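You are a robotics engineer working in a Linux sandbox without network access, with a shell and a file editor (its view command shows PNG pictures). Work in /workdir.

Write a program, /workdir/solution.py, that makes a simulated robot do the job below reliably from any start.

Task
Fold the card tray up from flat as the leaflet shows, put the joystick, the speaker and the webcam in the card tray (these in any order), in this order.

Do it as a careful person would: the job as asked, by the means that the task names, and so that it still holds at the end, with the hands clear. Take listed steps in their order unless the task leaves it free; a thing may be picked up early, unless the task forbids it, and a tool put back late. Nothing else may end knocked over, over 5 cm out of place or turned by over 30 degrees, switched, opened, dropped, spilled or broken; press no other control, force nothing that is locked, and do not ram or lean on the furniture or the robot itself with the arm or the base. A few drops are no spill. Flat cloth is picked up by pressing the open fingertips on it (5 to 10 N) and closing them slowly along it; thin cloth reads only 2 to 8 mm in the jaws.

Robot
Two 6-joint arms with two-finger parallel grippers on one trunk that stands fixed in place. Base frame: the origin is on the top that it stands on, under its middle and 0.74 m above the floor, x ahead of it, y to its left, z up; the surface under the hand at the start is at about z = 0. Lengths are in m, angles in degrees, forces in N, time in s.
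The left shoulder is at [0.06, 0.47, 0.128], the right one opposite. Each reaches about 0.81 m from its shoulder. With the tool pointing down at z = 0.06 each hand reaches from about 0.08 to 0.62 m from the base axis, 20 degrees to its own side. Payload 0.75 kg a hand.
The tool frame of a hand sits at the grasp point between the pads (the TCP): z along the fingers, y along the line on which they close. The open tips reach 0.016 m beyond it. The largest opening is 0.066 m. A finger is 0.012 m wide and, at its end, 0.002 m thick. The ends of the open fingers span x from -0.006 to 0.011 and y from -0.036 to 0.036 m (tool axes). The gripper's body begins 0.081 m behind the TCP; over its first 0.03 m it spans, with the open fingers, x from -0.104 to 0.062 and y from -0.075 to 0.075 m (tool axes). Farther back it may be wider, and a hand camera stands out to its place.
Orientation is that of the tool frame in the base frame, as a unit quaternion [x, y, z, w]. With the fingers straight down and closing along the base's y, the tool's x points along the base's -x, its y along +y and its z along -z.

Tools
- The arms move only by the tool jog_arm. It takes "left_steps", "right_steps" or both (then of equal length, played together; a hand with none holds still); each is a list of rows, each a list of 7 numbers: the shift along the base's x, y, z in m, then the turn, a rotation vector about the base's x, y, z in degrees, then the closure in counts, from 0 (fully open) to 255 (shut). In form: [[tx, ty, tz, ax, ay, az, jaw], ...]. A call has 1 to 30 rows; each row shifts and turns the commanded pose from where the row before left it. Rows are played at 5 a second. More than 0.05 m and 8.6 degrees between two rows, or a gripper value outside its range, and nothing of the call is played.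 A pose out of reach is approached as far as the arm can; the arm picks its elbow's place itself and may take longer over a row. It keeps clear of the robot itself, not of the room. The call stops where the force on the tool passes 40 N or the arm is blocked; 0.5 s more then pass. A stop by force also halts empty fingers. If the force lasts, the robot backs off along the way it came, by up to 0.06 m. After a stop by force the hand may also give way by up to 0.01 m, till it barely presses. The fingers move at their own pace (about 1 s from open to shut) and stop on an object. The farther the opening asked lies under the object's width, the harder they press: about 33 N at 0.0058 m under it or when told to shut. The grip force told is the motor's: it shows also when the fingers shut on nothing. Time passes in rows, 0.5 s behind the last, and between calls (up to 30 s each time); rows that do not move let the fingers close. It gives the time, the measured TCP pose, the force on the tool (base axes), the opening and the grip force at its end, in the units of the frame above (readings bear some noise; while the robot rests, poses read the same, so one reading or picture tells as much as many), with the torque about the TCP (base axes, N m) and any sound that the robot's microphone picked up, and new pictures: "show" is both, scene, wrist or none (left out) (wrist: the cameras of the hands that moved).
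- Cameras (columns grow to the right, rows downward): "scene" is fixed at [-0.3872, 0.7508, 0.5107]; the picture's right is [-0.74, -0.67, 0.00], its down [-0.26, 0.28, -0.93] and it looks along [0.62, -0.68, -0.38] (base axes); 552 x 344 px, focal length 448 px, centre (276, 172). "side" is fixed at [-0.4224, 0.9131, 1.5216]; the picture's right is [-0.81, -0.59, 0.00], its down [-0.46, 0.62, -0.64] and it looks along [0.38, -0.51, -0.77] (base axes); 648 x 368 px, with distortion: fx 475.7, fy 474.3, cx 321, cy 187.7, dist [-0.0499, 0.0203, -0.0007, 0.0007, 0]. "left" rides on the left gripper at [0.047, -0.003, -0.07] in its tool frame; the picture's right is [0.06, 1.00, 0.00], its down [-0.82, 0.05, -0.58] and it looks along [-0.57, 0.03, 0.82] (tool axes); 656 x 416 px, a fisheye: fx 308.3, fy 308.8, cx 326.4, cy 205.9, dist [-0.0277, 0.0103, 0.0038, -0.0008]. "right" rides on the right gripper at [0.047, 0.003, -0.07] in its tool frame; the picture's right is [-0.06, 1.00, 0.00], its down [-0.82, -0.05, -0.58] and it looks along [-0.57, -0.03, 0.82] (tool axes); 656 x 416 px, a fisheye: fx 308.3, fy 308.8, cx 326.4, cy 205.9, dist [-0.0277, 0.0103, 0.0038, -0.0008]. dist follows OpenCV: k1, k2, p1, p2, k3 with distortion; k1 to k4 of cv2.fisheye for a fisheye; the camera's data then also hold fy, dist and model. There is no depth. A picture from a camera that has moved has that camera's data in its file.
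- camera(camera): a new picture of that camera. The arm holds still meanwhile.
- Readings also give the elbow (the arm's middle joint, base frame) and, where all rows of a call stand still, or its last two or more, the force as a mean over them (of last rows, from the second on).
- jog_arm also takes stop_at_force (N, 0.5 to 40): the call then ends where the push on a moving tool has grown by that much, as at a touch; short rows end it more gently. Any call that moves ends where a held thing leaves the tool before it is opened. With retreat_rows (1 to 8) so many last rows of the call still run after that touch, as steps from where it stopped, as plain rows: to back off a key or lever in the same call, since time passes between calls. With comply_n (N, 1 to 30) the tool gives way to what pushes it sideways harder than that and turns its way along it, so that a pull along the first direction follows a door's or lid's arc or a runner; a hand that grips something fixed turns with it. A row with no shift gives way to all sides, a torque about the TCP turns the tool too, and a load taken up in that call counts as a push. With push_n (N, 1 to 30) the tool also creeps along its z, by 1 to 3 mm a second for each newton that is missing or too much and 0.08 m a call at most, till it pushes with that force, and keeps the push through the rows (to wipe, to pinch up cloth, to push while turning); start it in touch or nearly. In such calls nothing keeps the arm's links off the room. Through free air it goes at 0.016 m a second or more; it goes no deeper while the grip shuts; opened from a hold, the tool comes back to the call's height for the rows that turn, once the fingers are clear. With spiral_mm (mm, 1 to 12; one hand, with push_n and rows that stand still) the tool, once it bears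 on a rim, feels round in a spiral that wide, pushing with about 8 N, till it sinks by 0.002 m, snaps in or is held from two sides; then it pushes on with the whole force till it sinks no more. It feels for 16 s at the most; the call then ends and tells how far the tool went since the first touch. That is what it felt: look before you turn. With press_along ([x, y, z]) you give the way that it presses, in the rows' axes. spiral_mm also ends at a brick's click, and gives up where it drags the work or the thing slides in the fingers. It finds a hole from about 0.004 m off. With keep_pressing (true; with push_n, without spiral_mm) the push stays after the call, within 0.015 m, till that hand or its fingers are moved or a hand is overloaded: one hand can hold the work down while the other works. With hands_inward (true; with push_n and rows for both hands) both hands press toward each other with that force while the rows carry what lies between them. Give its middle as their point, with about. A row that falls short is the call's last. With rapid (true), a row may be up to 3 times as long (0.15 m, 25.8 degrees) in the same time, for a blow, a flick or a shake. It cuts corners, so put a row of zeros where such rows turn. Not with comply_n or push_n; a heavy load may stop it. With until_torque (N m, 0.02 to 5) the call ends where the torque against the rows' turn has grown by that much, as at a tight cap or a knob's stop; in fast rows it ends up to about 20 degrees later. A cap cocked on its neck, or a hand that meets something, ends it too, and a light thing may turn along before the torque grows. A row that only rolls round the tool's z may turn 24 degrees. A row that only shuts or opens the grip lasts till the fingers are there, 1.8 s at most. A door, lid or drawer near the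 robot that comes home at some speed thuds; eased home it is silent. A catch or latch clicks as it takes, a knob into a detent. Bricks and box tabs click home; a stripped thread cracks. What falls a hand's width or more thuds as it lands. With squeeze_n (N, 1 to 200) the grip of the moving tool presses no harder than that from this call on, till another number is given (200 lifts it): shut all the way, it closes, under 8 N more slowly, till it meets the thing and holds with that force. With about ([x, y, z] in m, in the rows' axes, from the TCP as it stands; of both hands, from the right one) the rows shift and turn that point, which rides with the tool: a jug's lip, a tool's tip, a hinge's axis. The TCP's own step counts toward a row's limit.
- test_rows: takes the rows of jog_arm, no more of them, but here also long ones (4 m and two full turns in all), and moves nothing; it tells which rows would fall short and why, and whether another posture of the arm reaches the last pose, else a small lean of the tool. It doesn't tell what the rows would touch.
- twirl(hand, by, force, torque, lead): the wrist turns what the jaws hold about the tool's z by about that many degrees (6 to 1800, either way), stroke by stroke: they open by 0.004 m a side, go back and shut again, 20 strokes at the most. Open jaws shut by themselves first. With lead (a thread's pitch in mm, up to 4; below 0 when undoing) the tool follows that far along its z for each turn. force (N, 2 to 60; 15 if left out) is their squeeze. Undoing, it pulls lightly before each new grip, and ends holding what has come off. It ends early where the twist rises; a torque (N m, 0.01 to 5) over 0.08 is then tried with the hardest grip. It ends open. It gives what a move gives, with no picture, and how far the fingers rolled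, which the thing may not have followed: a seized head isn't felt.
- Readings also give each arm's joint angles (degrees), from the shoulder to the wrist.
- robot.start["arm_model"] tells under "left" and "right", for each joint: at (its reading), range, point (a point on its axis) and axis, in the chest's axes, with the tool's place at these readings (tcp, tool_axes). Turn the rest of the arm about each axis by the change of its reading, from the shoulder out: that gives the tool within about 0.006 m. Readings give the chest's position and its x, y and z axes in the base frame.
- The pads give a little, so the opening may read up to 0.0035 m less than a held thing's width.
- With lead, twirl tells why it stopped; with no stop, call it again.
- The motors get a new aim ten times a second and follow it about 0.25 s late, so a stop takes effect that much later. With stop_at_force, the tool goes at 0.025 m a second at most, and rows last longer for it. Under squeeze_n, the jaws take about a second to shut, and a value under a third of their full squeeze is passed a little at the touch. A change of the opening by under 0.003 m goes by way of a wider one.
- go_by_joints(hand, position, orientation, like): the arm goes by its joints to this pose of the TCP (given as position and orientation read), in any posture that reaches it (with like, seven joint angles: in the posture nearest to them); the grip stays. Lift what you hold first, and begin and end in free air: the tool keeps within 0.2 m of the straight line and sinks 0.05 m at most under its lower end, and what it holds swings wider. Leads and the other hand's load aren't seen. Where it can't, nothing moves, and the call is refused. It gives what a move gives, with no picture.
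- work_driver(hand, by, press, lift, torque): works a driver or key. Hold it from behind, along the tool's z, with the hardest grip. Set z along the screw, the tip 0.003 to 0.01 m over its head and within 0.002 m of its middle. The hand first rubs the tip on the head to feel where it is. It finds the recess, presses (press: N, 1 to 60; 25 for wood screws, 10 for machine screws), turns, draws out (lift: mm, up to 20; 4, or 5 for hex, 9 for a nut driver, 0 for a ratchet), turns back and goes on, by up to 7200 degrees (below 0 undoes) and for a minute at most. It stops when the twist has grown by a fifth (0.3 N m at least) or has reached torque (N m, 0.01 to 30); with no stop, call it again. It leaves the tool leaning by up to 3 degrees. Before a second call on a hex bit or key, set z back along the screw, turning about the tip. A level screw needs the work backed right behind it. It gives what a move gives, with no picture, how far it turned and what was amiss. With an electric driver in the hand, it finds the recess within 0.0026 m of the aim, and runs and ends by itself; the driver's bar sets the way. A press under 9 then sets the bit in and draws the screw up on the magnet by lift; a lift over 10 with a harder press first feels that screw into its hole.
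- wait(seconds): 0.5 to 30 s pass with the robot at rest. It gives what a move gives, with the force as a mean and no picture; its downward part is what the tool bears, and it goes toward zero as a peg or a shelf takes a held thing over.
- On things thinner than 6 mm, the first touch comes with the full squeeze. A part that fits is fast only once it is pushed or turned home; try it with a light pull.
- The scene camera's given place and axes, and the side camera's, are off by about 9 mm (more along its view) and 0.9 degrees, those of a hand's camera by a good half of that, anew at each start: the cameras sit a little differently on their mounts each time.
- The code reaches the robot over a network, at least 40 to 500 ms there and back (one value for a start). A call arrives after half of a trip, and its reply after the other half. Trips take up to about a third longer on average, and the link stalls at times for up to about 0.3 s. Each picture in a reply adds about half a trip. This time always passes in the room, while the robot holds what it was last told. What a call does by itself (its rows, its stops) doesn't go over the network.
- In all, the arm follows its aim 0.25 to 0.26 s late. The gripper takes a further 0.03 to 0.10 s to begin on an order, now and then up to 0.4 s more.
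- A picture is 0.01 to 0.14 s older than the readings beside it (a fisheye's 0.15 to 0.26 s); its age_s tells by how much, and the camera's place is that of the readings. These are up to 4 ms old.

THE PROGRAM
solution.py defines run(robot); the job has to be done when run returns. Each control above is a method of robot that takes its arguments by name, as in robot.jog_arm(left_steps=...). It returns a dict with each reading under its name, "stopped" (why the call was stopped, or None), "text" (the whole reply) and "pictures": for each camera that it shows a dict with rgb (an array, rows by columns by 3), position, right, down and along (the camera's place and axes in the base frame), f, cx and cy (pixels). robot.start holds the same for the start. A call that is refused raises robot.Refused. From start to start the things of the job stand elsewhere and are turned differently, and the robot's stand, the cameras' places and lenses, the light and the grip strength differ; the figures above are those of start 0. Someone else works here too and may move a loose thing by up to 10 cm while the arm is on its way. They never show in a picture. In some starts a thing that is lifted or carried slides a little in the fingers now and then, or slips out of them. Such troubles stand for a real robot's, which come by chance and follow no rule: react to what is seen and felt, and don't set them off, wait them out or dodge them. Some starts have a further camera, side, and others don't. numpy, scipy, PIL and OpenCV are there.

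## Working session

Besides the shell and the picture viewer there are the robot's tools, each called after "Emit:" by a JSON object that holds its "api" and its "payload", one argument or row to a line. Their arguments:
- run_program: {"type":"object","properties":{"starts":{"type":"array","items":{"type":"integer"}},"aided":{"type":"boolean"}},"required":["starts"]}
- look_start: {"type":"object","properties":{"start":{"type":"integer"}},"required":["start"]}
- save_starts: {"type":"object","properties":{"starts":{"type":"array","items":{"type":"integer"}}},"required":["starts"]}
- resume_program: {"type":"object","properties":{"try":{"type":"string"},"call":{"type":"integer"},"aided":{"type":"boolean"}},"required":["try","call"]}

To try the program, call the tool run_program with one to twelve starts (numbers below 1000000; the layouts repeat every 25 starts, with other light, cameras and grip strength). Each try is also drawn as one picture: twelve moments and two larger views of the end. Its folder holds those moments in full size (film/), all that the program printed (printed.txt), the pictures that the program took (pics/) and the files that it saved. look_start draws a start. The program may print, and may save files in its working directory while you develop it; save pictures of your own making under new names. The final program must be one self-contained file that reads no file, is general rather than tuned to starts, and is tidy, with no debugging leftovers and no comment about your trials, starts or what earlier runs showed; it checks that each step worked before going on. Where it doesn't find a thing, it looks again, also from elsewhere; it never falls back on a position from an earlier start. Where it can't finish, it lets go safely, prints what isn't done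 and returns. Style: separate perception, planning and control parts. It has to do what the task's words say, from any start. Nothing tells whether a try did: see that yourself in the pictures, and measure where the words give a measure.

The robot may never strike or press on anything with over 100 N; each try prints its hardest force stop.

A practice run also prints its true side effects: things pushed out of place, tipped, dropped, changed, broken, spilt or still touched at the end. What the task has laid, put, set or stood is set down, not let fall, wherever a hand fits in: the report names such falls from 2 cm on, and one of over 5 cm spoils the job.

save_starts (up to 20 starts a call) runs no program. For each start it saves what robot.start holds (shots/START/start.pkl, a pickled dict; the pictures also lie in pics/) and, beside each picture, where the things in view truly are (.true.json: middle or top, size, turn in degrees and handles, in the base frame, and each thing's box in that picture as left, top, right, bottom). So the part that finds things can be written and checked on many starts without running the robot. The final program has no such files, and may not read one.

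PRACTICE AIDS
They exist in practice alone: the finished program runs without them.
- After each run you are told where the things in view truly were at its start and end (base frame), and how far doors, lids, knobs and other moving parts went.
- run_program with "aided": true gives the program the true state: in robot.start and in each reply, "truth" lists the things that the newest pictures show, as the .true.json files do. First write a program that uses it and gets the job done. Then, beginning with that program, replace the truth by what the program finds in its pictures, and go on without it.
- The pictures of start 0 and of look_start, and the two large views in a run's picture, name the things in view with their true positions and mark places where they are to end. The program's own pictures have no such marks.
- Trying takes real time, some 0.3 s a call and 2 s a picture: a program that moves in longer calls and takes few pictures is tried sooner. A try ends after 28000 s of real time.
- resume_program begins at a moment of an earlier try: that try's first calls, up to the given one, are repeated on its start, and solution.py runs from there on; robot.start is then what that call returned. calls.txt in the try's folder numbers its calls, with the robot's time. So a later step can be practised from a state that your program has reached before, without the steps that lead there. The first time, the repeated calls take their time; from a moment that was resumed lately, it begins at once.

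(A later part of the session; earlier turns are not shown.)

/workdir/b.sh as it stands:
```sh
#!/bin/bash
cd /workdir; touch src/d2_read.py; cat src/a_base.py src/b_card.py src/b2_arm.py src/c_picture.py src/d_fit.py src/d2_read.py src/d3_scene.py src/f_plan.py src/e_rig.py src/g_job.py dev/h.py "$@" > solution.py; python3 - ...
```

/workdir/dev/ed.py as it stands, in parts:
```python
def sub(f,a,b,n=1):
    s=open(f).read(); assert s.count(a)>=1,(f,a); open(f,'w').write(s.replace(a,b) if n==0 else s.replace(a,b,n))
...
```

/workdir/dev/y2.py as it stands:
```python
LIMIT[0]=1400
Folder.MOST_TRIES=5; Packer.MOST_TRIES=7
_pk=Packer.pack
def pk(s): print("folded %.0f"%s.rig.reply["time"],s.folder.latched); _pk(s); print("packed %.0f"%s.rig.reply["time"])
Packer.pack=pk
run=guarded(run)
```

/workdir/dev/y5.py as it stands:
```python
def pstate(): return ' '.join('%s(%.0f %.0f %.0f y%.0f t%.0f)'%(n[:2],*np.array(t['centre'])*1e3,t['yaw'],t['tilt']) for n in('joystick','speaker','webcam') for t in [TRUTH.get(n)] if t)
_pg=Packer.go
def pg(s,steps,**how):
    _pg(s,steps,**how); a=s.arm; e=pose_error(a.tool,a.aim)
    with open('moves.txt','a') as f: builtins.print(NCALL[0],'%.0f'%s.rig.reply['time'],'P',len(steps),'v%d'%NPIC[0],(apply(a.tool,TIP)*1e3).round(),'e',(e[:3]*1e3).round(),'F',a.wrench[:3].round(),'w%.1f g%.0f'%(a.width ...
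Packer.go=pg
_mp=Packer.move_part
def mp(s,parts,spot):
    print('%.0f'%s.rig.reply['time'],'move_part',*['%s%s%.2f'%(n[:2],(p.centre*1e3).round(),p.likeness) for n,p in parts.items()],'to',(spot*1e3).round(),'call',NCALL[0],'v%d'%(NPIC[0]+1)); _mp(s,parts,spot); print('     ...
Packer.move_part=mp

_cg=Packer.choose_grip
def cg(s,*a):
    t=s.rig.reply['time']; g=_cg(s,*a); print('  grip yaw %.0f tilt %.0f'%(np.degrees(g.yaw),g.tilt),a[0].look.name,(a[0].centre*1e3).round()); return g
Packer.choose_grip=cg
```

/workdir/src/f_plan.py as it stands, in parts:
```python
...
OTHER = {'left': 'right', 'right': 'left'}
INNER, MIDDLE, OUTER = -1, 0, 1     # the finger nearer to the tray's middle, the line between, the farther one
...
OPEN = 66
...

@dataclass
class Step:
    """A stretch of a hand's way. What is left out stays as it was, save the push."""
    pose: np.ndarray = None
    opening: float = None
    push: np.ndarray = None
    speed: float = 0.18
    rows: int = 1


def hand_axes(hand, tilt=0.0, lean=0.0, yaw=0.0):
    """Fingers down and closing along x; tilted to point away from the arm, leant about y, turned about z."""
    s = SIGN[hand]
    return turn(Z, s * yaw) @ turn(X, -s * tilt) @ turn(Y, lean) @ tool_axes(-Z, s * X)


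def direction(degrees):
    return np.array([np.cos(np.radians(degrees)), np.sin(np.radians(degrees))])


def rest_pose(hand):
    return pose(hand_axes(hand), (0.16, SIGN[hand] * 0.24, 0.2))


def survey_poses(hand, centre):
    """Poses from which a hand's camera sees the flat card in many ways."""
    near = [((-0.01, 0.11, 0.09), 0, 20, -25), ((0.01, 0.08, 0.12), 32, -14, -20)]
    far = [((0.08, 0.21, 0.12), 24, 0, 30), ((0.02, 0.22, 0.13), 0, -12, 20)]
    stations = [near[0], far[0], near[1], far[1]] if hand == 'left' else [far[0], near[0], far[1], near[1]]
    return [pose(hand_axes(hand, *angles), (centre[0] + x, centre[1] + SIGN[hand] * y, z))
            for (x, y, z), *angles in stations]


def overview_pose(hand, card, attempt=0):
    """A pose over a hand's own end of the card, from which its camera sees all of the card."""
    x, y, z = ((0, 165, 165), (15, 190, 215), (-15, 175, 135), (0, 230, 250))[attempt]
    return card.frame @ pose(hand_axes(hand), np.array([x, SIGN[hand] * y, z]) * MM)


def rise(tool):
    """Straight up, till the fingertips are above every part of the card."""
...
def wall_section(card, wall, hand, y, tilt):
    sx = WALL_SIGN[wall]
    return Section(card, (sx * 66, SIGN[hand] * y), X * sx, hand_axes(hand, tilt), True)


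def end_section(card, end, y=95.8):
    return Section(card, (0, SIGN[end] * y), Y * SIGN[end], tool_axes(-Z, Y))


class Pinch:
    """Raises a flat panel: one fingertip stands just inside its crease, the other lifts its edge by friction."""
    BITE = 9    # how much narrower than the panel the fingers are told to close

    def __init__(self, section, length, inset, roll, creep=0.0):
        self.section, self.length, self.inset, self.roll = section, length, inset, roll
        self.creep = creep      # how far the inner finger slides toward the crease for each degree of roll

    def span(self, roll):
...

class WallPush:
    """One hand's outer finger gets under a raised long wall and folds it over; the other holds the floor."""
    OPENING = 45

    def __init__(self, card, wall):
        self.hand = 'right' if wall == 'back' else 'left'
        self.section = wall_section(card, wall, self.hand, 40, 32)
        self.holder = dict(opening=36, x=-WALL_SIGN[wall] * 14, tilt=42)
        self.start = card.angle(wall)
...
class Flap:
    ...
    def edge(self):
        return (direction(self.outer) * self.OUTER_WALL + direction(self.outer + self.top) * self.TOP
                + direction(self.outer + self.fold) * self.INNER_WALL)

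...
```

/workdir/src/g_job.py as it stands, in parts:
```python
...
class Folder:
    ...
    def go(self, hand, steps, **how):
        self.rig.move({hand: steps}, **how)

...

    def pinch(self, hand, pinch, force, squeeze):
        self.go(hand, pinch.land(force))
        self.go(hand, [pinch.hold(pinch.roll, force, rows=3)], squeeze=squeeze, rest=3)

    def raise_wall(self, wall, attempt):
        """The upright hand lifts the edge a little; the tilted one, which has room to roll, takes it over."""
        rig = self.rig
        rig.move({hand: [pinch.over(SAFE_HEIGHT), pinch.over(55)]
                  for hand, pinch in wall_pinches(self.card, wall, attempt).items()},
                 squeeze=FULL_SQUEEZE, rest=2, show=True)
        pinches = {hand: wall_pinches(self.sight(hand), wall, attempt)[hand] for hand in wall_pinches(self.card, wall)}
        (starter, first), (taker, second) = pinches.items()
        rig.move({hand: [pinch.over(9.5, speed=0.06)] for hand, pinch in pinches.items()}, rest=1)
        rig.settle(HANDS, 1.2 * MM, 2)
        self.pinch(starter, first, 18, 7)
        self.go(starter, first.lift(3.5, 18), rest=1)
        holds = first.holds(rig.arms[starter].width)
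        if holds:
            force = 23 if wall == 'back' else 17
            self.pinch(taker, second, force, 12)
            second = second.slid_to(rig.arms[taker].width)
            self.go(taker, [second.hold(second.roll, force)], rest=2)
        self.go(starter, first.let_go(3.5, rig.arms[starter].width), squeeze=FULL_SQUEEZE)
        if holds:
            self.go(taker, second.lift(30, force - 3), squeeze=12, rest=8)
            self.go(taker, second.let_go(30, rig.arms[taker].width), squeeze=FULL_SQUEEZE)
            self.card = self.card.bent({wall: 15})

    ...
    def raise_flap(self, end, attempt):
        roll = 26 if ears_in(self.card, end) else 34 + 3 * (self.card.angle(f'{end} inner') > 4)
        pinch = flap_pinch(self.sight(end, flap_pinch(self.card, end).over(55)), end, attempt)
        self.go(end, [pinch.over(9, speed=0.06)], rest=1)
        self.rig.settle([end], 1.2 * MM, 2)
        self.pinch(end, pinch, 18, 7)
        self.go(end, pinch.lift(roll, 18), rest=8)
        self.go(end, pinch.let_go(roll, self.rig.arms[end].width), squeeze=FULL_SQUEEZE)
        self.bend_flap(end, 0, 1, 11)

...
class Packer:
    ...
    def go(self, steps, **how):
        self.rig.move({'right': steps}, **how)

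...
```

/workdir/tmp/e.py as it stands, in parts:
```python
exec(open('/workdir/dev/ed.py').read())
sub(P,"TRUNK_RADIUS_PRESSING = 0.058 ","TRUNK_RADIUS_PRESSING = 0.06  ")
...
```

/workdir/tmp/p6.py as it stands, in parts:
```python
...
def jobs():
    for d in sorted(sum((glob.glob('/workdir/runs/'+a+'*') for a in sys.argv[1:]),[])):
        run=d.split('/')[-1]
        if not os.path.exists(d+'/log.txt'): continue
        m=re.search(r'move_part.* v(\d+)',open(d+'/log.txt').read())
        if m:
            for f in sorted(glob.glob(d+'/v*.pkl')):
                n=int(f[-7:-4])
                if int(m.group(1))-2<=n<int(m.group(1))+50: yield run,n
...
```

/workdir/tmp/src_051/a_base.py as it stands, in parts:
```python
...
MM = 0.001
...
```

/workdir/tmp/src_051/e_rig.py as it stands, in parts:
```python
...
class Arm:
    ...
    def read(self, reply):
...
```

```bash
cd /workdir; cat dev/ed.py; python3 - <<'EOF'
exec(open('/workdir/dev/ed.py').read())
s=open(P).read()
a=s.index('class Pinch:'); b=s.index('class WallPush:')
new='''@dataclass
class Pinch:
    """Raises a flat panel: one fingertip stands just inside its crease, the other lifts its edge by friction."""
    section: Section
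    length: float
    inset: float
    roll: float
    pushes: tuple = (18, 18, 18)    # downward, while it lands, closes and lifts
    squeeze: float = 7
    creep: float = 0.0              # how far the inner finger slides toward the crease for each degree of roll

    BITE = 9                        # how much narrower than the panel the fingers are told to close

    def span(self, roll):
        """The opening at which the outer finger still meets the edge."""
        angle = roll + np.degrees(np.arcsin(self.inset / self.length * np.sin(np.radians(roll))))
        return np.linalg.norm(direction(angle) * self.length + (self.inset, 0))

    def holds(self, width):
        return width / MM > self.span(self.roll) - self.BITE + 2.5

    def slid_to(self, width):
        """The same pinch, with the inner finger as near to the crease as the grip's width tells."""
        return replace(self, inset=min(self.inset, width / MM + 1.5 - self.length))

    def over(self, height, **how):
        return self.section.step(INNER, (-self.inset, height), self.roll, OPEN, **how)

    def land(self):
        return [self.over(1.5, speed=0.03), Step(push=-Z * self.pushes[0], rows=2)]

    def hold(self, roll, force, rows=1):
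        step = self.section.step(INNER, (-self.inset, 1.5), roll, self.span(roll), push=-Z * force, rows=rows)
        return replace(step, opening=step.opening - (self.BITE + self.creep * roll) * MM)

    def close(self, rows):
        return [self.hold(self.roll, self.pushes[1], rows)]

    def lift(self, roll):
        """Slowly while the outer finger bears on the table, so that it closes on the edge before it leaves it."""
        slow = np.arange(self.roll, max(self.roll, 1) + 0.01, 0.25)
        fast = np.linspace(slow[-1], roll, int(np.ceil((roll - slow[-1]) / 2.5)) + 1)
        return [self.hold(r, self.pushes[2]) for r in (*slow[1:], *fast[1:])]

    def let_go(self, roll, width):
        opening = min(OPEN, width / MM + 8)
        return [self.section.step(INNER, (-self.inset, z), r, opening, **how)
                for z, r, how in ((2.5, roll, {'rows': 2}), (5, roll, {'rows': 2}), (60, roll * 0.4, {'speed': 0.08}))]


def wall_pinches(card, wall, attempt=0):
    """The upright hand that starts a long wall, and the tilted one that takes it over, with their pinches.

    At the back wall the joints' friction takes up part of the push as the fingers close, so more is asked for.
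    """
    inset, roll, taking_roll = ((14, -1.4, 0.5), (14.5, -1.0, 0), (13, -1.9, 1.2))[attempt % 3]
    starter, starting, taking, creep = {'back': ('left', (18, 28, 28), (20, 31, 26), 0.1),
                                        'front': ('right', (17, 17, 17), (17, 17, 14), 0.0)}[wall]
    taker = OTHER[starter]
    return {starter: Pinch(wall_section(card, wall, starter, 82, 3), 47.2, inset, roll, starting, 8),
            taker: Pinch(wall_section(card, wall, taker, 75, 32), 47.2, 14, taking_roll, taking, 12, creep)}


def flap_pinch(card, end, attempt=0):
    return Pinch(end_section(card, end, 142.7), 50.7, 12.8, (-1.1, -0.5, -1.8)[attempt % 3])


'''
open(P,'w').write(s[:a]+new+s[b:])
sub(G,'''    def pinch(self, hand, pinch, force, squeeze):
        self.go(hand, pinch.land(force))
        self.go(hand, [pinch.hold(pinch.roll, force, rows=3)], squeeze=squeeze, rest=3)
''','''    def pinch(self, hand, pinch):
        self.go(hand, pinch.land())
        self.go(hand, pinch.close(3), squeeze=pinch.squeeze, rest=3)
''')
sub(G,'''        self.pinch(starter, first, 18, 7)
        self.go(starter, first.lift(3.5, 18), rest=1)''','''        self.pinch(starter, first)
        self.go(starter, first.lift(3.5), rest=1)''')
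sub(G,'''            force = 23 if wall == 'back' else 17
            self.pinch(taker, second, force, 12)
''','''            self.pinch(taker, second)
''')
sub(G,"[second.hold(second.roll, force)]","second.close(1)")
sub(G,"second.lift(30, force - 3), squeeze=12","second.lift(30), squeeze=second.squeeze")
sub(G,'''        self.pinch(end, pinch, 18, 7)
        self.go(end, pinch.lift(roll, 18), rest=8)''','''        self.pinch(end, pinch)
        self.go(end, pinch.lift(roll), rest=8)''')
EOF
grep -n 'hold(\|\.land(\|\.lift(' src/*.py; sed -n '/^def next_move/,$p' src/f_plan.py | head -150
```

```text
def sub(f,a,b,n=1):
    s=open(f).read(); assert s.count(a)>=1,(f,a); open(f,'w').write(s.replace(a,b) if n==0 else s.replace(a,b,n))
P='/workdir/src/f_plan.py'; G='/workdir/src/g_job.py'; R='/workdir/src/e_rig.py'; F='/workdir/src/d_fit.py'; D2='/workdir/src/d2_read.py'; D3='/workdir/src/d3_scene.py'
src/f_plan.py:132:    def hold(self, roll, force, rows=1):
src/f_plan.py:137:        return [self.hold(self.roll, self.pushes[1], rows)]
src/f_plan.py:143:        return [self.hold(r, self.pushes[2]) for r in (*slow[1:], *fast[1:])]
src/f_plan.py:489:        steps += [(taker, second.hold(roll, 0)) for roll in range(0, 31, 6)]
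src/f_plan.py:500:    return [(end, step) for step in (flap_pinch(card, end).over(0), flap_pinch(card, end).hold(38, 0))]
src/g_job.py:137:        self.go(hand, pinch.land())
src/g_job.py:151:        self.go(starter, first.lift(3.5), rest=1)
src/g_job.py:159:            self.go(taker, second.lift(30), squeeze=second.squeeze, rest=8)
src/g_job.py:200:        self.go(end, pinch.lift(roll), rest=8)
def next_move(card, latched):
    """The next thing to do to the card, in the leaflet's order, and the part to do it to."""
    for wall in ('back', 'front'):
        if card.angle(wall) < WALL_STANDS - 14 * any(card.angle(f'{end} {wall}') > 30 for end in HANDS):
            return 'fold_wall' if card.angle(wall) > WALL_RAISED else 'raise_wall', wall
    for end in ('right', 'left'):
        if Flap(card, end).edge[1] < EDGE_RAISED and max(card.angle(f'{end} {wall}') for wall in WALL_SIGN) < 30:
            return 'raise_flap', end
    for end in ('left', 'right'):
        if not ears_in(card, end):
            return 'fold_ears', end
    for end in ('right', 'left'):
        flap = Flap(card, end)
        if flap.closed:
            if end not in latched:
                return 'seat_flap', end
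        elif flap.outer < 26:
            return 'stand_flap', end
        else:
            return 'tuck_flap' if flap.creased else 'crease_flap', end
    return None


# ---------------------------------------------------------------------------
# Planning: the parts
# ---------------------------------------------------------------------------

# Heights of the fingertips: to carry a part over the walls, to look at it, to grip it and to set it down.
CARRY_HEIGHT, HOVER_HEIGHT, GRIP_HEIGHT, SET_HEIGHT = 68, 47, 7, 3.5
SLOTS = [(0, 52 * MM), (0, 0), (0, -52 * MM)]
FOOTPRINT = np.array([40, 24]) * MM     # half of what a part and the fingers around it cover
WATCH_POSE = pose(hand_axes('left', 15), (0.2, 0.3, 0.2))


def search_poses():
    """Poses from which the right hand's camera looks down on the table beside the card."""
    places = ((0.18, -0.19), (0.22, -0.31), (0.1, -0.24), (0.3, -0.22), (0.2, -0.11), (0.03, -0.27), (0.33, -0.35))
    return [pose(hand_axes('right', -20), (x, y, 0.25)) for x, y in places]


def over_tray(card):
    """A pose from which the right hand's camera looks down on all of the tray's floor."""
    return card.frame @ tool_at((0, -0.055, 0.23), hand_axes('right', -14), np.array([47, 0, -70]) * MM)


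def beyond_tray(card, points):
    """How far points of the table lie outside the tray's walls."""
    local = apply(inverse(card.frame), np.c_[points, np.zeros(len(points))])
    return (np.abs(local[:, :2]) - (HALF_WIDTH, HALF_LENGTH)).max(axis=1)


def free_spot(card, litter):
    """The first free place of the row along the tray's middle, else the place that is least covered."""
    def covered(spot):
        return np.count_nonzero((np.abs(litter - spot) < FOOTPRINT).all(axis=1))

    grid = [(x * MM, y * MM) for x in (0, -8, 8, -16, 16) for y in sorted(range(-62, 63, 4), key=abs)]
    return apply(card.frame, (*min(SLOTS + grid, key=lambda spot: max(0, covered(spot) - 10)), 0))[:2]


@dataclass
class Grip:
    """How the right hand takes a part: the direction in which it closes (radians), its tilt and its opening."""
    yaw: float
    tilt: float
    opening: float

    def at(self, point, height, **how):
        R = hand_axes('right', self.tilt, yaw=-np.degrees(self.yaw))
        return Step(tool_at(np.r_[point, (height + 8) * MM], R, TIP - Z * 8 * MM), **how)

    def in_tray(self, card, spot, shoulder):
        """The grip turned square to the tray, and set upright as far as the arm needs to reach a spot."""
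        for tilt in np.linspace(self.tilt, 0, 5):
            grip = replace(self, yaw=card.place[2], tilt=tilt)
            if np.linalg.norm(apply(grip.at(spot, CARRY_HEIGHT).pose, -Z * WRIST_TO_TCP) - shoulder) < WRIST_REACH[1]:
                break
        return grip


def grips_for(part, others, card, room):
    """The ways to grip a part, those with the most room first."""
    options = []
    for (line, width), back, tilt in product(part.spans(), (0, np.pi), (0, -15, -28, 15)):
        grip = Grip(line - back, tilt, min(OPEN * MM, width + 22 * MM))
        T = grip.at(part.centre, GRIP_HEIGHT).pose
        tips, body = apply(T, [fingertip(side, grip.opening + 8 * MM) for side in (-1, 1)])[:, :2], apply(T, HAND_BODY)
        margins = [np.linalg.norm(tips - other.centre, axis=1).min() - max(other.look.size) / 2 * MM for other in others]
        margins += [(grip.opening - width) / 2, beyond_tray(card, tips).min() - 14 * MM, room.beside_leaflet(body) / 2,
                    np.linalg.norm(body[:, :2], axis=1).min() - TRUNK_RADIUS_HIGH - 10 * MM,
                    np.linalg.norm(body[:, :2] - room.shoulders['right'][:2], axis=1).min() - WAIST_RADIUS]
        if abs(grip.yaw) < np.radians(115):
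            lack = np.maximum(9 - np.array(margins) / MM, 0).sum()
            options.append((lack + 2 * abs(grip.yaw) + 0.2 * abs(tilt) + 0.1 * width / MM, grip))
    return [grip for _, grip in sorted(options, key=lambda option: option[0])]


def carry_way(grip, placing, start, spot):
    """From a part's place to above its spot, around the leaflet and the trunk."""
    corner = (spot[0], np.clip(start[1], -0.22, spot[1]))
    return [grip.at(start, CARRY_HEIGHT, speed=0.08), placing.at(corner, CARRY_HEIGHT, speed=0.12),
            placing.at(spot, CARRY_HEIGHT, speed=0.12)]


# ---------------------------------------------------------------------------
# Planning: where the card has to lie for each stage
# ---------------------------------------------------------------------------

HAND_BODY = np.array([(x, side * y, z) for side in (-1, 1) for x, y, z in (
    (22, 77, -78), (-22, 77, -78), (-108, 27, -92), (-108, 27, -135), (62, 35, -80))]) * MM
TRUNK_RADIUS_LOW, TRUNK_RADIUS_HIGH = 0.082, 0.043     # what fingertips and the rest of a hand keep from the trunk
TRUNK_RADIUS_PRESSING = 0.06                           # a hand that presses down is commanded lower, to the trunk's foot
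WRIST_REACH = (0.108, 0.602)                           # least from the waist's axis, most from the shoulder
WAIST_RADIUS = 0.1                                     # what a hand keeps from its own arm's base
LEAST_WRIST_BEND = 6                                   # a straighter wrist would have to spin
LEAFLET_SLOPE = np.tan(np.radians(56))
ROOM_NEEDED, ROOM_TO_SPARE = 5 * MM, 11 * MM


def holder_extremes(card, hand, **how):
    low = press_down(hand, card, **how)[2].pose
    return [(hand, Step(moved(low, np.r_[0, 0, height * MM, 0, 0, 0]), 0.05)) for height in (0, 40, 80, SAFE_HEIGHT)]


def wall_extremes(card, wall):
    push = WallPush(card, wall)
    steps = [(push.hand, push.outside()), (push.hand, push.at(150))] + holder_extremes(card, OTHER[push.hand], **push.holder)
    if card.angle(wall) < WALL_RAISED:
        (starter, first), (taker, second) = wall_pinches(card, wall).items()
        steps += [(starter, first.over(SAFE_HEIGHT)), (starter, first.over(0, push=-Z))]
        steps += [(taker, second.hold(roll, 0)) for roll in range(0, 31, 6)]
    return steps


def ear_extremes(card, end):
    pushes = [EarPush(card, end, wall) for wall in WALL_SIGN]
    return ([(end, push.at(angle, 12)) for push in pushes for angle in (push.start, 20, 60, push.OVERFOLD)]
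            + holder_extremes(card, OTHER[end], **EarPush.HOLDER))


def pinch_extremes(card, end):
    return [(end, step) for step in (flap_pinch(card, end).over(0), flap_pinch(card, end).hold(38, 0))]


def flap_extremes(card, end):
    flap = Flap(card, end)
    steps = (flap.outside(2), flap.around(35, 115), flap.on_inner_wall(40, 90), *flap.lower())
    return [(end, step) for step in steps] + holder_extremes(card, OTHER[end], **Flap.HOLDER)
```

```bash
cd /workdir; cp -r src tmp/src_055; ./b.sh dev/y1.py dev/y5.py dev/y2.py
```

```text
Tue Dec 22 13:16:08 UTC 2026
```

Emit:
{"api": "run_program", "payload": {
  "starts": [100,104,105,109,111,135]
}}

```text
start 100: the program ran to its end; ended at 806 s after 253 calls; force stops 0; side effects: none; picture: runs/055_start100/film.png
truly, at the start (base frame, m): card tray middle [0.133, 0.041, 0.001], turned -94.0 degrees; joystick middle [0.126, -0.238, 0.02], turned -110.0 degrees; card tray inside top [0.137, 0.041, 0.002], turned -94.0 degrees; speaker middle [0.186, -0.26, 0.014], turned -110.0 degrees; webcam middle [0.25, -0.283, 0.018], turned -110.0 degrees; purple plug middle [0.536, 0.501, 0.007], turned 90.0 degrees; purple plug middle [0.536, 0.559, 0.007], turned 90.0 degrees; yellow plug middle [0.538, 0.617, 0.007], turned 90.0 degrees; yellow plug middle [0.538, 0.675, 0.007], turned 90.0 degrees; purple lead middle [0.648, 0.53, 0.003]; kit parts tray middle [0.182, -0.258, 0.006], turned -110.0 degrees; yellow lead middle [0.648, 0.646, 0.003]; wiring chart middle [0.286, 0.82, 0.133], turned 90.0 degrees; folding leaflet middle [0.412, 0.075, 0.133], turned -95.0 degrees; card tray left back ear middle [0.23, 0.157, 0.001], turned to 0.0 degrees (shut 90.0, open 0.0); card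 tray left inner wall middle [0.145, 0.212, 0.001], turned to 0.0 degrees (shut 90.0, open 0.0)
truly, at the end (base frame, m): card tray middle [0.158, 0.011, 0.001], turned -89.0 degrees; joystick middle [0.16, -0.041, 0.018], turned -88.0 degrees; card tray inside top [0.162, 0.011, 0.002], turned -89.0 degrees; speaker middle [0.157, 0.012, 0.012], turned -110.0 degrees; webcam middle [0.154, 0.063, 0.016], turned -88.0 degrees; kit parts tray middle [0.182, -0.258, 0.006], turned -110.0 degrees; card tray left wall top middle [0.157, 0.105, 0.048], turned to 88.1 degrees (shut 90.0, open 0.0); card tray left outer wall middle [0.157, 0.107, 0.025], turned to 89.4 degrees (shut 90.0, open 0.0); card tray right wall top middle [0.16, -0.082, 0.048], turned to 94.2 degrees (shut 90.0, open 0.0); card tray left inner wall middle [0.157, 0.102, 0.025], turned to 91.0 degrees (shut 90.0, open 0.0); card tray left back ear middle [0.194, 0.106, 0.023], turned to 89.6 degrees (shut 90.0, open 0.0); card tray left front ear middle [0.118, 0.104, 0.025], turned to 89.5 degrees (shut 90.0, open 0.0); card tray right outer wall middle [0.16, -0.085, 0.025], turned to 89.4 degrees (shut 90.0, open 0.0); card tray right inner wall middle [0.16, -0.08, 0.025], turned to 84.9 degrees (shut 90.0, open 0.0); card tray right back ear middle [0.197, -0.082, 0.023], turned to 89.6 degrees (shut 90.0, open 0.0); card tray right front ear middle [0.122, -0.083, 0.025], turned to 89.5 degrees (shut 90.0, open 0.0)
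truly, parts that move: card tray left back ear turns from 90 (shut) to 0 (open) degrees: 0 at the start, -27.7 to 149.6 on the way, 89.6 at the end; card tray left inner wall turns from 90 (shut) to 0 (open) degrees: 0 at the start, 0 to 106.5 on the way, 91 at the end; card tray left wall top turns from 90 (shut) to 0 (open) degrees: 0 at the start, 0 to 92.2 on the way, 88.1 at the end; card tray left outer wall turns from 90 (shut) to 0 (open) degrees: 0 at the start, -0.2 to 90.5 on the way, 89.4 at the end; card tray left front ear turns from 90 (shut) to 0 (open) degrees: 0 at the start, -22 to 146.8 on the way, 89.5 at the end; card tray right inner wall turns from 90 (shut) to 0 (open) degrees: 0 at the start, 0 to 106.7 on the way, 84.9 at the end; card tray right wall top turns from 90 (shut) to 0 (open) degrees: 0 at the start, 0 to 96.6 on the way, 94.2 at the end; card tray right back ear turns from 90 (shut) to 0 (open) degrees: 0 at the start, -27.7 to 148.7 on the way, 89.6 at the end

start 104: the program ran to its end; ended at 691 s after 233 calls; force stops 0; side effects: none; picture: runs/055_start104/film.png
truly, at the start (base frame, m): card tray middle [0.146, 0.1, 0.001], turned -91.0 degrees; joystick middle [0.223, -0.283, 0.02], turned 0.0 degrees; card tray inside top [0.15, 0.1, 0.002], turned -91.0 degrees; speaker middle [0.223, -0.219, 0.014], turned 0.0 degrees; webcam middle [0.223, -0.151, 0.018], turned 0.0 degrees; folding leaflet middle [0.416, 0.112, 0.133], turned -85.0 degrees; card tray right back ear middle [0.232, -0.023, 0.001], turned to 0.0 degrees (shut 90.0, open 0.0); card tray back wall middle [0.235, 0.099, 0.001], turned to 0.0 degrees (shut 90.0, open 0.0); card tray right outer wall middle [0.144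, -0.019, 0.001], turned to 0.0 degrees (shut 90.0, open 0.0); card tray right wall top middle [0.144, -0.045, 0.001], turned to 0.0 degrees (shut 90.0, open 0.0); card tray right inner wall middle [0.143, -0.07, 0.001], turned to 0.0 degrees (shut 90.0, open 0.0); card tray left back ear middle [0.235, 0.222, 0.001], turned to 0.0 degrees (shut 90.0, open 0.0); kit parts tray middle [0.223, -0.223, 0.006], turned 0.0 degrees; card tray left outer wall middle [0.147, 0.22, 0.001], turned to 0.0 degrees (shut 90.0, open 0.0); card tray right front ear middle [0.056, -0.021, 0.001], turned to 0.0 degrees (shut 90.0, open 0.0); card tray left wall top middle [0.147, 0.246, 0.001], turned to 0.0 degrees (shut 90.0, open 0.0)
truly, at the end (base frame, m): card tray middle [0.179, 0.01, 0.001], turned -90.0 degrees; joystick middle [0.177, -0.044, 0.018], turned 0.0 degrees; card tray inside top [0.183, 0.01, 0.002], turned -90.0 degrees; speaker middle [0.179, 0.011, 0.012], turned -7.0 degrees; webcam middle [0.179, 0.062, 0.016], turned 0.0 degrees; card tray left wall top middle [0.179, 0.103, 0.048], turned to 89.5 degrees (shut 90.0, open 0.0); kit parts tray middle [0.223, -0.223, 0.006], turned 0.0 degrees; card tray right wall top middle [0.179, -0.084, 0.048], turned to 90.6 degrees (shut 90.0, open 0.0); card tray left outer wall middle [0.179, 0.106, 0.025], turned to 89.4 degrees (shut 90.0, open 0.0); card tray left front ear middle [0.141, 0.103, 0.025], turned to 89.5 degrees (shut 90.0, open 0.0); card tray left inner wall middle [0.179, 0.101, 0.025], turned to 89.6 degrees (shut 90.0, open 0.0); card tray left back ear middle [0.218, 0.103, 0.025], turned to 89.5 degrees (shut 90.0, open 0.0); card tray right outer wall middle [0.179, -0.086, 0.025], turned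 to 89.4 degrees (shut 90.0, open 0.0); card tray right front ear middle [0.14, -0.084, 0.025], turned to 89.5 degrees (shut 90.0, open 0.0); card tray right inner wall middle [0.179, -0.081, 0.025], turned to 88.5 degrees (shut 90.0, open 0.0); card tray right back ear middle [0.217, -0.084, 0.025], turned to 89.5 degrees (shut 90.0, open 0.0)
truly, parts that move: card tray right back ear turns from 90 (shut) to 0 (open) degrees: 0 at the start, -13.3 to 146.7 on the way, 89.5 at the end; card tray back wall turns from 90 (shut) to 0 (open) degrees: 0 at the start, 0 to 144 on the way, 85.9 at the end; card tray right outer wall turns from 90 (shut) to 0 (open) degrees: 0 at the start, -0.2 to 90 on the way, 89.4 at the end; card tray right wall top turns from 90 (shut) to 0 (open) degrees: 0 at the start, 0 to 99.7 on the way, 90.6 at the end; card tray right inner wall turns from 90 (shut) to 0 (open) degrees: 0 at the start, 0 to 106.5 on the way, 88.5 at the end; card tray left back ear turns from 90 (shut) to 0 (open) degrees: 0 at the start, -13.3 to 145.1 on the way, 89.5 at the end; card tray left outer wall turns from 90 (shut) to 0 (open) degrees: 0 at the start, -0.2 to 90.3 on the way, 89.4 at the end; card tray right front ear turns from 90 (shut) to 0 (open) degrees: 0 at the start, -24.1 to 145.3 on the way, 89.5 at the end

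start 105: the program ran to its end; ended at 628 s after 223 calls; force stops 0; side effects: none; picture: runs/055_start105/film.png
truly, at the start (base frame, m): card tray middle [0.165, 0.062, 0.001], turned -90.0 degrees; joystick middle [0.184, -0.221, 0.02], turned 136.0 degrees; card tray inside top [0.169, 0.062, 0.002], turned -90.0 degrees; speaker middle [0.139, -0.267, 0.014], turned 136.0 degrees; webcam middle [0.092, -0.316, 0.018], turned 136.0 degrees; purple plug middle [0.536, 0.501, 0.007], turned 90.0 degrees; purple plug middle [0.536, 0.559, 0.007], turned 90.0 degrees; kit parts tray middle [0.142, -0.264, 0.006], turned 136.0 degrees; purple lead middle [0.648, 0.53, 0.003]; white plug middle [0.536, 0.733, 0.007], turned 90.0 degrees; yellow lead middle [0.648, 0.646, 0.003]; wiring chart middle [0.286, 0.82, 0.133], turned 90.0 degrees; card tray left back ear middle [0.253, 0.184, 0.001], turned to 0.0 degrees (shut 90.0, open 0.0); card tray right inner wall middle [0.165, -0.109, 0.001], turned to 0.0 degrees (shut 90.0, open 0.0); card tray left inner wall middle [0.165, 0.233, 0.001], turned to 0.0 degrees (shut 90.0, open 0.0); folding leaflet middle [0.425, 0.086, 0.133], turned -97.0 degrees
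truly, at the end (base frame, m): card tray middle [0.177, 0.009, 0.001], turned -90.0 degrees; joystick middle [0.175, 0.056, 0.018], turned 91.0 degrees; card tray inside top [0.181, 0.009, 0.002], turned -90.0 degrees; speaker middle [0.176, -0.045, 0.012], turned 136.0 degrees; webcam middle [0.174, 0.0, 0.016], turned 180.0 degrees; kit parts tray middle [0.143, -0.265, 0.006], turned 136.0 degrees; card tray left wall top middle [0.176, 0.103, 0.048], turned to 90.4 degrees (shut 90.0, open 0.0); card tray right wall top middle [0.177, -0.085, 0.048], turned to 90.4 degrees (shut 90.0, open 0.0); card tray left outer wall middle [0.176, 0.105, 0.025], turned to 89.4 degrees (shut 90.0, open 0.0); card tray left front ear middle [0.138, 0.103, 0.025], turned to 89.5 degrees (shut 90.0, open 0.0); card tray left inner wall middle [0.176, 0.1, 0.025], turned to 88.7 degrees (shut 90.0, open 0.0); card tray left back ear middle [0.214, 0.103, 0.024], turned to 89.6 degrees (shut 90.0, open 0.0); card tray right outer wall middle [0.177, -0.087, 0.025], turned to 89.4 degrees (shut 90.0, open 0.0); card tray right front ear middle [0.138, -0.084, 0.025], turned to 89.5 degrees (shut 90.0, open 0.0); card tray right inner wall middle [0.177, -0.082, 0.025], turned to 88.7 degrees (shut 90.0, open 0.0); card tray right back ear middle [0.214, -0.084, 0.024], turned to 89.6 degrees (shut 90.0, open 0.0)
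truly, parts that move: card tray left back ear turns from 90 (shut) to 0 (open) degrees: 0 at the start, -15 to 145.2 on the way, 89.6 at the end; card tray right inner wall turns from 90 (shut) to 0 (open) degrees: 0 at the start, 0 to 105.8 on the way, 88.7 at the end; card tray left inner wall turns from 90 (shut) to 0 (open) degrees: 0 at the start, 0 to 105.9 on the way, 88.7 at the end; card tray left wall top turns from 90 (shut) to 0 (open) degrees: 0 at the start, 0 to 99.3 on the way, 90.4 at the end; card tray left outer wall turns from 90 (shut) to 0 (open) degrees: 0 at the start, -0.2 to 90.5 on the way, 89.4 at the end; card tray left front ear turns from 90 (shut) to 0 (open) degrees: 0 at the start, -18.3 to 144.6 on the way, 89.5 at the end; card tray right wall top turns from 90 (shut) to 0 (open) degrees: 0 at the start, 0 to 99.6 on the way, 90.4 at the end; card tray right outer wall turns from 90 (shut) to 0 (open) degrees: 0 at the start, -0.2 to 89.8 on the way, 89.4 at the end

start 109: the program ran to its end; ended at 809 s after 278 calls; force stops 0; side effects: none; picture: runs/055_start109/film.png
truly, at the start (base frame, m): card tray middle [0.166, 0.108, 0.001], turned -95.0 degrees; joystick middle [0.194, -0.291, 0.02], turned 31.0 degrees; card tray inside top [0.17, 0.108, 0.002], turned -95.0 degrees; speaker middle [0.161, -0.236, 0.014], turned 31.0 degrees; webcam middle [0.126, -0.178, 0.018], turned 31.0 degrees; purple plug middle [0.536, 0.501, 0.007], turned 90.0 degrees; purple plug middle [0.536, 0.559, 0.007], turned 90.0 degrees; yellow plug middle [0.538, 0.617, 0.007], turned 90.0 degrees; yellow plug middle [0.538, 0.675, 0.007], turned 90.0 degrees; kit parts tray middle [0.163, -0.24, 0.006],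 turned 31.0 degrees; purple lead middle [0.648, 0.53, 0.003]; folding leaflet middle [0.406, -0.015, 0.133], turned -96.0 degrees; card tray left back ear middle [0.264, 0.223, 0.001], turned to 0.0 degrees (shut 90.0, open 0.0); card tray left inner wall middle [0.18, 0.278, 0.001], turned to 0.0 degrees (shut 90.0, open 0.0); white plug middle [0.536, 0.733, 0.007], turned 90.0 degrees; card tray left wall top middle [0.178, 0.253, 0.001], turned to 0.0 degrees (shut 90.0, open 0.0)
truly, at the end (base frame, m): card tray middle [0.184, 0.01, 0.001], turned -92.0 degrees; joystick middle [0.179, -0.041, 0.018], turned 89.0 degrees; card tray inside top [0.188, 0.01, 0.002], turned -92.0 degrees; speaker middle [0.185, 0.011, 0.012], turned 30.0 degrees; webcam middle [0.184, 0.061, 0.016], turned -1.0 degrees; kit parts tray middle [0.163, -0.24, 0.006], turned 31.0 degrees; card tray left wall top middle [0.186, 0.104, 0.048], turned to 89.5 degrees (shut 90.0, open 0.0); card tray left front ear middle [0.147, 0.105, 0.025], turned to 89.5 degrees (shut 90.0, open 0.0); card tray right wall top middle [0.181, -0.084, 0.048], turned to 88.8 degrees (shut 90.0, open 0.0); card tray left outer wall middle [0.186, 0.106, 0.025], turned to 89.4 degrees (shut 90.0, open 0.0); card tray left inner wall middle [0.186, 0.101, 0.025], turned to 89.6 degrees (shut 90.0, open 0.0); card tray left back ear middle [0.223, 0.103, 0.024], turned to 89.6 degrees (shut 90.0, open 0.0); card tray right outer wall middle [0.181, -0.086, 0.025], turned to 89.4 degrees (shut 90.0, open 0.0); card tray right front ear middle [0.142, -0.082, 0.025], turned to 89.5 degrees (shut 90.0, open 0.0); card tray right inner wall middle [0.181, -0.081, 0.025], turned to 90.3 degrees (shut 90.0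, open 0.0); card tray right back ear middle [0.218, -0.084, 0.024], turned to 89.6 degrees (shut 90.0, open 0.0)
truly, parts that move: card tray left back ear turns from 90 (shut) to 0 (open) degrees: 0 at the start, -13.9 to 144.1 on the way, 89.6 at the end; card tray left inner wall turns from 90 (shut) to 0 (open) degrees: 0 at the start, 0 to 107.5 on the way, 89.6 at the end; card tray left wall top turns from 90 (shut) to 0 (open) degrees: 0 at the start, -1.3 to 90.9 on the way, 89.5 at the end; card tray left outer wall turns from 90 (shut) to 0 (open) degrees: 0 at the start, -0.2 to 90.5 on the way, 89.4 at the end; card tray left front ear turns from 90 (shut) to 0 (open) degrees: 0 at the start, -14.6 to 143.7 on the way, 89.5 at the end; card tray front wall turns from 90 (shut) to 0 (open) degrees: 0 at the start, 0 to 144.6 on the way, 85.8 at the end; card tray back wall turns from 90 (shut) to 0 (open) degrees: 0 at the start, 0 to 144.3 on the way, 89 at the end; card tray right inner wall turns from 90 (shut) to 0 (open) degrees: 0 at the start, 0 to 106.8 on the way, 90.3 at the end

start 111: the program ran to its end; ended at 695 s after 245 calls; force stops 1, the hardest at 40 N; side effects: none; picture: runs/055_start111/film.png
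truly, at the start (base frame, m): card tray middle [0.161, 0.107, 0.001], turned -93.0 degrees; joystick middle [0.04, -0.258, 0.02], turned -54.0 degrees; card tray inside top [0.165, 0.107, 0.002], turned -93.0 degrees; speaker middle [0.092, -0.22, 0.014], turned -54.0 degrees; webcam middle [0.147, -0.18, 0.018], turned -54.0 degrees; folding leaflet middle [0.387, 0.1, 0.133], turned -100.0 degrees; card tray right back ear middle [0.241, -0.021, 0.001], turned to 0.0 degrees (shut 90.0, open 0.0); card tray back wall middle [0.25, 0.102, 0.001], turned to 0.0 degrees (shut 90.0, open 0.0); card tray right outer wall middle [0.153, -0.012, 0.001], turned to 0.0 degrees (shut 90.0, open 0.0); card tray right wall top middle [0.152, -0.038, 0.001], turned to 0.0 degrees (shut 90.0, open 0.0); card tray right inner wall middle [0.15, -0.063, 0.001], turned to 0.0 degrees (shut 90.0, open 0.0); card tray right front ear middle [0.065, -0.01, 0.001], turned to 0.0 degrees (shut 90.0, open 0.0); card tray left back ear middle [0.256, 0.224, 0.001], turned to 0.0 degrees (shut 90.0, open 0.0); card tray front wall middle [0.071, 0.112, 0.001], turned to 0.0 degrees (shut 90.0, open 0.0); card tray left outer wall middle [0.168, 0.226, 0.001], turned to 0.0 degrees (shut 90.0, open 0.0); kit parts tray middle [0.088, -0.223, 0.006], turned -54.0 degrees
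truly, at the end (base frame, m): card tray middle [0.176, 0.003, 0.001], turned -90.0 degrees; joystick middle [0.177, -0.05, 0.018], turned -92.0 degrees; card tray inside top [0.18, 0.003, 0.002], turned -90.0 degrees; speaker middle [0.175, 0.005, 0.012], turned -54.0 degrees; webcam middle [0.175, 0.053, 0.016], turned -91.0 degrees; card tray left wall top middle [0.175, 0.097, 0.048], turned to 90.3 degrees (shut 90.0, open 0.0); kit parts tray middle [0.088, -0.223, 0.006], turned -54.0 degrees; card tray right wall top middle [0.176, -0.091, 0.048], turned to 89.1 degrees (shut 90.0, open 0.0); card tray left outer wall middle [0.175, 0.099, 0.025], turned to 89.4 degrees (shut 90.0, open 0.0); card tray left front ear middle [0.137, 0.097, 0.025], turned to 89.5 degrees (shut 90.0, open 0.0); card tray right outer wall middle [0.176, -0.093, 0.025], turned to 89.4 degrees (shut 90.0, open 0.0); card tray left inner wall middle [0.175, 0.094, 0.025], turned to 88.8 degrees (shut 90.0, open 0.0); card tray right front ear middle [0.137, -0.091, 0.025], turned to 89.5 degrees (shut 90.0, open 0.0); card tray right inner wall middle [0.176, -0.088, 0.025], turned to 90.0 degrees (shut 90.0, open 0.0); card tray left back ear middle [0.213, 0.097, 0.024], turned to 89.6 degrees (shut 90.0, open 0.0); card tray right back ear middle [0.213, -0.09, 0.024], turned to 89.6 degrees (shut 90.0, open 0.0)
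truly, parts that move: card tray right back ear turns from 90 (shut) to 0 (open) degrees: 0 at the start, -17.1 to 146.5 on the way, 89.6 at the end; card tray back wall turns from 90 (shut) to 0 (open) degrees: 0 at the start, 0 to 145.3 on the way, 89.2 at the end; card tray right outer wall turns from 90 (shut) to 0 (open) degrees: 0 at the start, -0.2 to 89.9 on the way, 89.4 at the end; card tray right wall top turns from 90 (shut) to 0 (open) degrees: 0 at the start, -0.1 to 100.3 on the way, 89.1 at the end; card tray right inner wall turns from 90 (shut) to 0 (open) degrees: 0 at the start, 0 to 106.3 on the way, 90 at the end; card tray right front ear turns from 90 (shut) to 0 (open) degrees: 0 at the start, -18.9 to 148.7 on the way, 89.5 at the end; card tray left back ear turns from 90 (shut) to 0 (open) degrees: 0 at the start, -17.1 to 147.4 on the way, 89.6 at the end; card tray front wall turns from 90 (shut) to 0 (open) degrees: 0 at the start, 0 to 145.6 on the way, 86.3 at the end

start 135: the program ran to its end; ended at 655 s after 236 calls; force stops 0; side effects: none; picture: runs/055_start135/film.png
truly, at the start (base frame, m): card tray middle [0.143, 0.034, 0.001], turned -90.0 degrees; joystick middle [0.042, -0.25, 0.02], turned -110.0 degrees; card tray inside top [0.147, 0.034, 0.002], turned -90.0 degrees; speaker middle [0.102, -0.273, 0.014], turned -110.0 degrees; webcam middle [0.166, -0.296, 0.018], turned -110.0 degrees; purple plug middle [0.536, 0.501, 0.007], turned 90.0 degrees; purple plug middle [0.536, 0.559, 0.007], turned 90.0 degrees; yellow plug middle [0.538, 0.675, 0.007], turned 90.0 degrees; purple lead middle [0.648, 0.53, 0.003]; kit parts tray middle [0.098, -0.271, 0.006], turned -110.0 degrees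; white plug middle [0.536, 0.733, 0.007], turned 90.0 degrees; yellow lead middle [0.648, 0.646, 0.003]; wiring chart middle [0.286, 0.82, 0.133], turned 90.0 degrees; folding leaflet middle [0.376, 0.095, 0.133], turned -80.0 degrees; white plug middle [0.536, 0.791, 0.007], turned 90.0 degrees; card tray right inner wall middle [0.142, -0.137, 0.001], turned to 0.0 degrees (shut 90.0, open 0.0)
truly, at the end (base frame, m): card tray middle [0.151, 0.014, 0.001], turned -89.0 degrees; joystick middle [0.147, 0.066, 0.018], turned -89.0 degrees; card tray inside top [0.155, 0.014, 0.002], turned -89.0 degrees; speaker middle [0.154, -0.037, 0.012], turned -111.0 degrees; webcam middle [0.152, 0.012, 0.016], turned -88.0 degrees; card tray left wall top middle [0.15, 0.108, 0.048], turned to 94.6 degrees (shut 90.0, open 0.0); kit parts tray middle [0.098, -0.271, 0.006], turned -110.0 degrees; card tray left outer wall middle [0.15, 0.11, 0.025], turned to 89.4 degrees (shut 90.0, open 0.0); card tray right wall top middle [0.153, -0.08, 0.048], turned to 91.2 degrees (shut 90.0, open 0.0); card tray left inner wall middle [0.15, 0.105, 0.025], turned to 84.5 degrees (shut 90.0, open 0.0); card tray left back ear middle [0.188, 0.108, 0.024], turned to 89.6 degrees (shut 90.0, open 0.0); card tray left front ear middle [0.112, 0.107, 0.025], turned to 89.5 degrees (shut 90.0, open 0.0); card tray right outer wall middle [0.153, -0.082, 0.025], turned to 89.4 degrees (shut 90.0, open 0.0); card tray right inner wall middle [0.153, -0.077, 0.025], turned to 87.9 degrees (shut 90.0, open 0.0); card tray right back ear middle [0.19, -0.079, 0.024], turned to 89.6 degrees (shut 90.0, open 0.0); card tray right front ear middle [0.115, -0.08, 0.025], turned to 89.5 degrees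 (shut 90.0, open 0.0)
truly, parts that move: card tray right inner wall turns from 90 (shut) to 0 (open) degrees: 0 at the start, 0 to 106.3 on the way, 87.9 at the end; card tray left inner wall turns from 90 (shut) to 0 (open) degrees: 0 at the start, 0 to 105.7 on the way, 84.5 at the end; card tray left wall top turns from 90 (shut) to 0 (open) degrees: 0 at the start, -0.3 to 100.4 on the way, 94.6 at the end; card tray left outer wall turns from 90 (shut) to 0 (open) degrees: 0 at the start, -0.2 to 90.6 on the way, 89.4 at the end; card tray left back ear turns from 90 (shut) to 0 (open) degrees: 0 at the start, -17.8 to 144.1 on the way, 89.6 at the end; card tray right wall top turns from 90 (shut) to 0 (open) degrees: 0 at the start, 0 to 100.6 on the way, 91.2 at the end; card tray left front ear turns from 90 (shut) to 0 (open) degrees: 0 at the start, -25.1 to 146 on the way, 89.5 at the end; card tray right outer wall turns from 90 (shut) to 0 (open) degrees: 0 at the start, -0.2 to 90.5 on the way, 89.4 at the end
```

```bash
cd /workdir; cat dev/lg.py; for d in runs/055*; do echo "== $d"; grep -v '^    ->\|grip yaw' $d/log.txt | sed -E 's/ call [0-9]+ v[0-9]+//; s/move_part.*/mp/; s/slide.*/slide/' | cut -c1-110 | tr '\n' ';'; echo; done
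```

```text
import sys,re,glob
# compact, bounded view of run logs
for d in sorted(glob.glob('/workdir/runs/%s*'%sys.argv[1])):
    out=[]
    for l in open(d+'/log.txt'):
        l=l.rstrip()
        if l.startswith('    ->'):
            l=re.sub(r'^    -> \[[^]]*\]','>',l); l=re.sub(r' t0\)',')',l).replace('~','=')
            if out: out[-1]+=' '+l; continue
        out.append(re.sub(r' call \d+','',l))
    pat=sys.argv[2] if len(sys.argv)>2 else '.'
    print('==',d.split('/')[-1]); last={}
    n=0
    for l in out:
        def keep(m):
            k,v=m.group(1),int(m.group(2))
            if k in last and abs(last[k]-v)<2: return ''
            last[k]=v; return m.group(0)
        l=re.sub(r' ([a-z]{1,2})=(-?\d+)',keep,l)
        if re.search(pat,l) and n<int(sys.argv[3] if len(sys.argv)>3 else 45): print(re.sub(' +',' ',l)[:170]); n+=1
== runs/055_start100
misfit 0.35 10;29 raise_wall back 0;52 raise_wall back 1;88 fold_wall back 0;119 slide;135 raise_wall front 0;172 raise_wall front 1;194 raise_wall front 2;228 fold_wall front 0;259 slide;275 raise_flap right 0;302 raise_flap left 0;332 fold_ears left 0;376 slide;393 fold_ears right 0;437 stand_flap right 0;464 crease_flap right 0;494 tuck_flap right 0;  >> heard: click, click;555 slide;570 stand_flap left 0;598 crease_flap left 0;630 tuck_flap left 0;  >> heard: click, click;folded 673 {'left', 'right'};673 slide;700 mp;737 mp;771 mp;packed 800;
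== runs/055_start104
misfit 0.25 10;26 raise_wall back 0;58 fold_wall back 0;86 slide;100 raise_wall front 0;133 raise_wall front 1;154 raise_wall front 2;186 fold_wall front 0;214 slide;228 raise_flap right 0;251 raise_flap left 0;276 fold_ears left 0;316 slide;329 fold_ears right 0;370 stand_flap right 0;397 crease_flap right 0;425 tuck_flap right 0;  >> heard: click, click;481 stand_flap left 0;507 crease_flap left 0;533 tuck_flap left 0;  >> heard: click, click;folded 573 {'left', 'right'};573 slide;597 mp;629 mp;661 mp;packed 686;
== runs/055_start105
misfit 0.26 10;24 raise_wall back 0;42 raise_wall back 1;72 fold_wall back 0;99 slide;113 raise_wall front 0;144 fold_wall front 0;171 slide;183 raise_flap right 0;208 raise_flap left 0;232 fold_ears left 0;272 slide;286 fold_ears right 0;326 stand_flap right 0;351 crease_flap right 0;375 tuck_flap right 0;  >> heard: click, click;428 stand_flap left 0;452 crease_flap left 0;480 tuck_flap left 0;  >> heard: click, click;folded 519 {'left', 'right'};519 slide;541 mp;570 mp;598 mp;packed 623;
== runs/055_start109
misfit 0.41 10;26 raise_wall back 0;46 raise_wall back 1;65 raise_wall back 2;86 raise_wall back 3;118 fold_wall back 0;146 slide;160 raise_wall front 0;192 fold_wall front 0;221 slide;236 raise_flap right 0;262 raise_flap left 0;287 fold_ears left 0;  >> stopped in row 26 (left hand): the held thing left the tool; the commanded pose is now the;fold_ears left: the card is not where it was;320 slide;336 fold_ears left 1;377 slide;392 fold_ears right 0;432 slide;447 stand_flap right 0;473 crease_flap right 0;499 tuck_flap right 0;  >> heard: click, click;555 slide;568 stand_flap left 0;593 stand_flap left 1;619 crease_flap left 0;648 tuck_flap left 0;  >> heard: click, click;folded 688 {'right', 'left'};688 slide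;714 mp;744 mp;775 mp;packed 804;
== runs/055_start111
misfit 0.29 10;24 slide;33 raise_wall back 0;63 fold_wall back 0;90 slide;103 raise_wall front 0;135 fold_wall front 0;162 slide;174 raise_flap right 0;198 raise_flap left 0;222 fold_ears left 0;  >> stopped in row 16 (right hand): the force on the tool passed its limit at 40 N (the readin;fold_ears left: stopped in row 16 (right hand): the force on the tool passed its limit at 40 N (the readings a;243 slide;256 fold_ears left 1;296 slide;310 fold_ears right 0;351 slide;365 stand_flap right 0;390 crease_flap right 0;418 tuck_flap right 0;  >> heard: click, click;472 slide;486 stand_flap left 0;511 crease_flap left 0;539 tuck_flap left 0;  >> heard: click, click;folded 578 {'right', 'left'};578 slide;602 mp;633 mp;663 mp;packed 690;
== runs/055_start135
misfit 0.36 10;24 raise_wall back 0;54 raise_wall back 1;84 fold_wall back 0;111 slide;126 raise_wall front 0;156 fold_wall front 0;183 raise_flap right 0;207 raise_flap left 0;232 slide;246 fold_ears left 0;286 slide;300 fold_ears right 0;339 stand_flap right 0;364 crease_flap right 0;389 tuck_flap right 0;  >> heard: click, click;442 slide;454 stand_flap left 0;478 crease_flap left 0;506 tuck_flap left 0;  >> heard: click, click;folded 545 {'left', 'right'};545 slide;567 mp;597 mp;627 mp;packed 650;
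```

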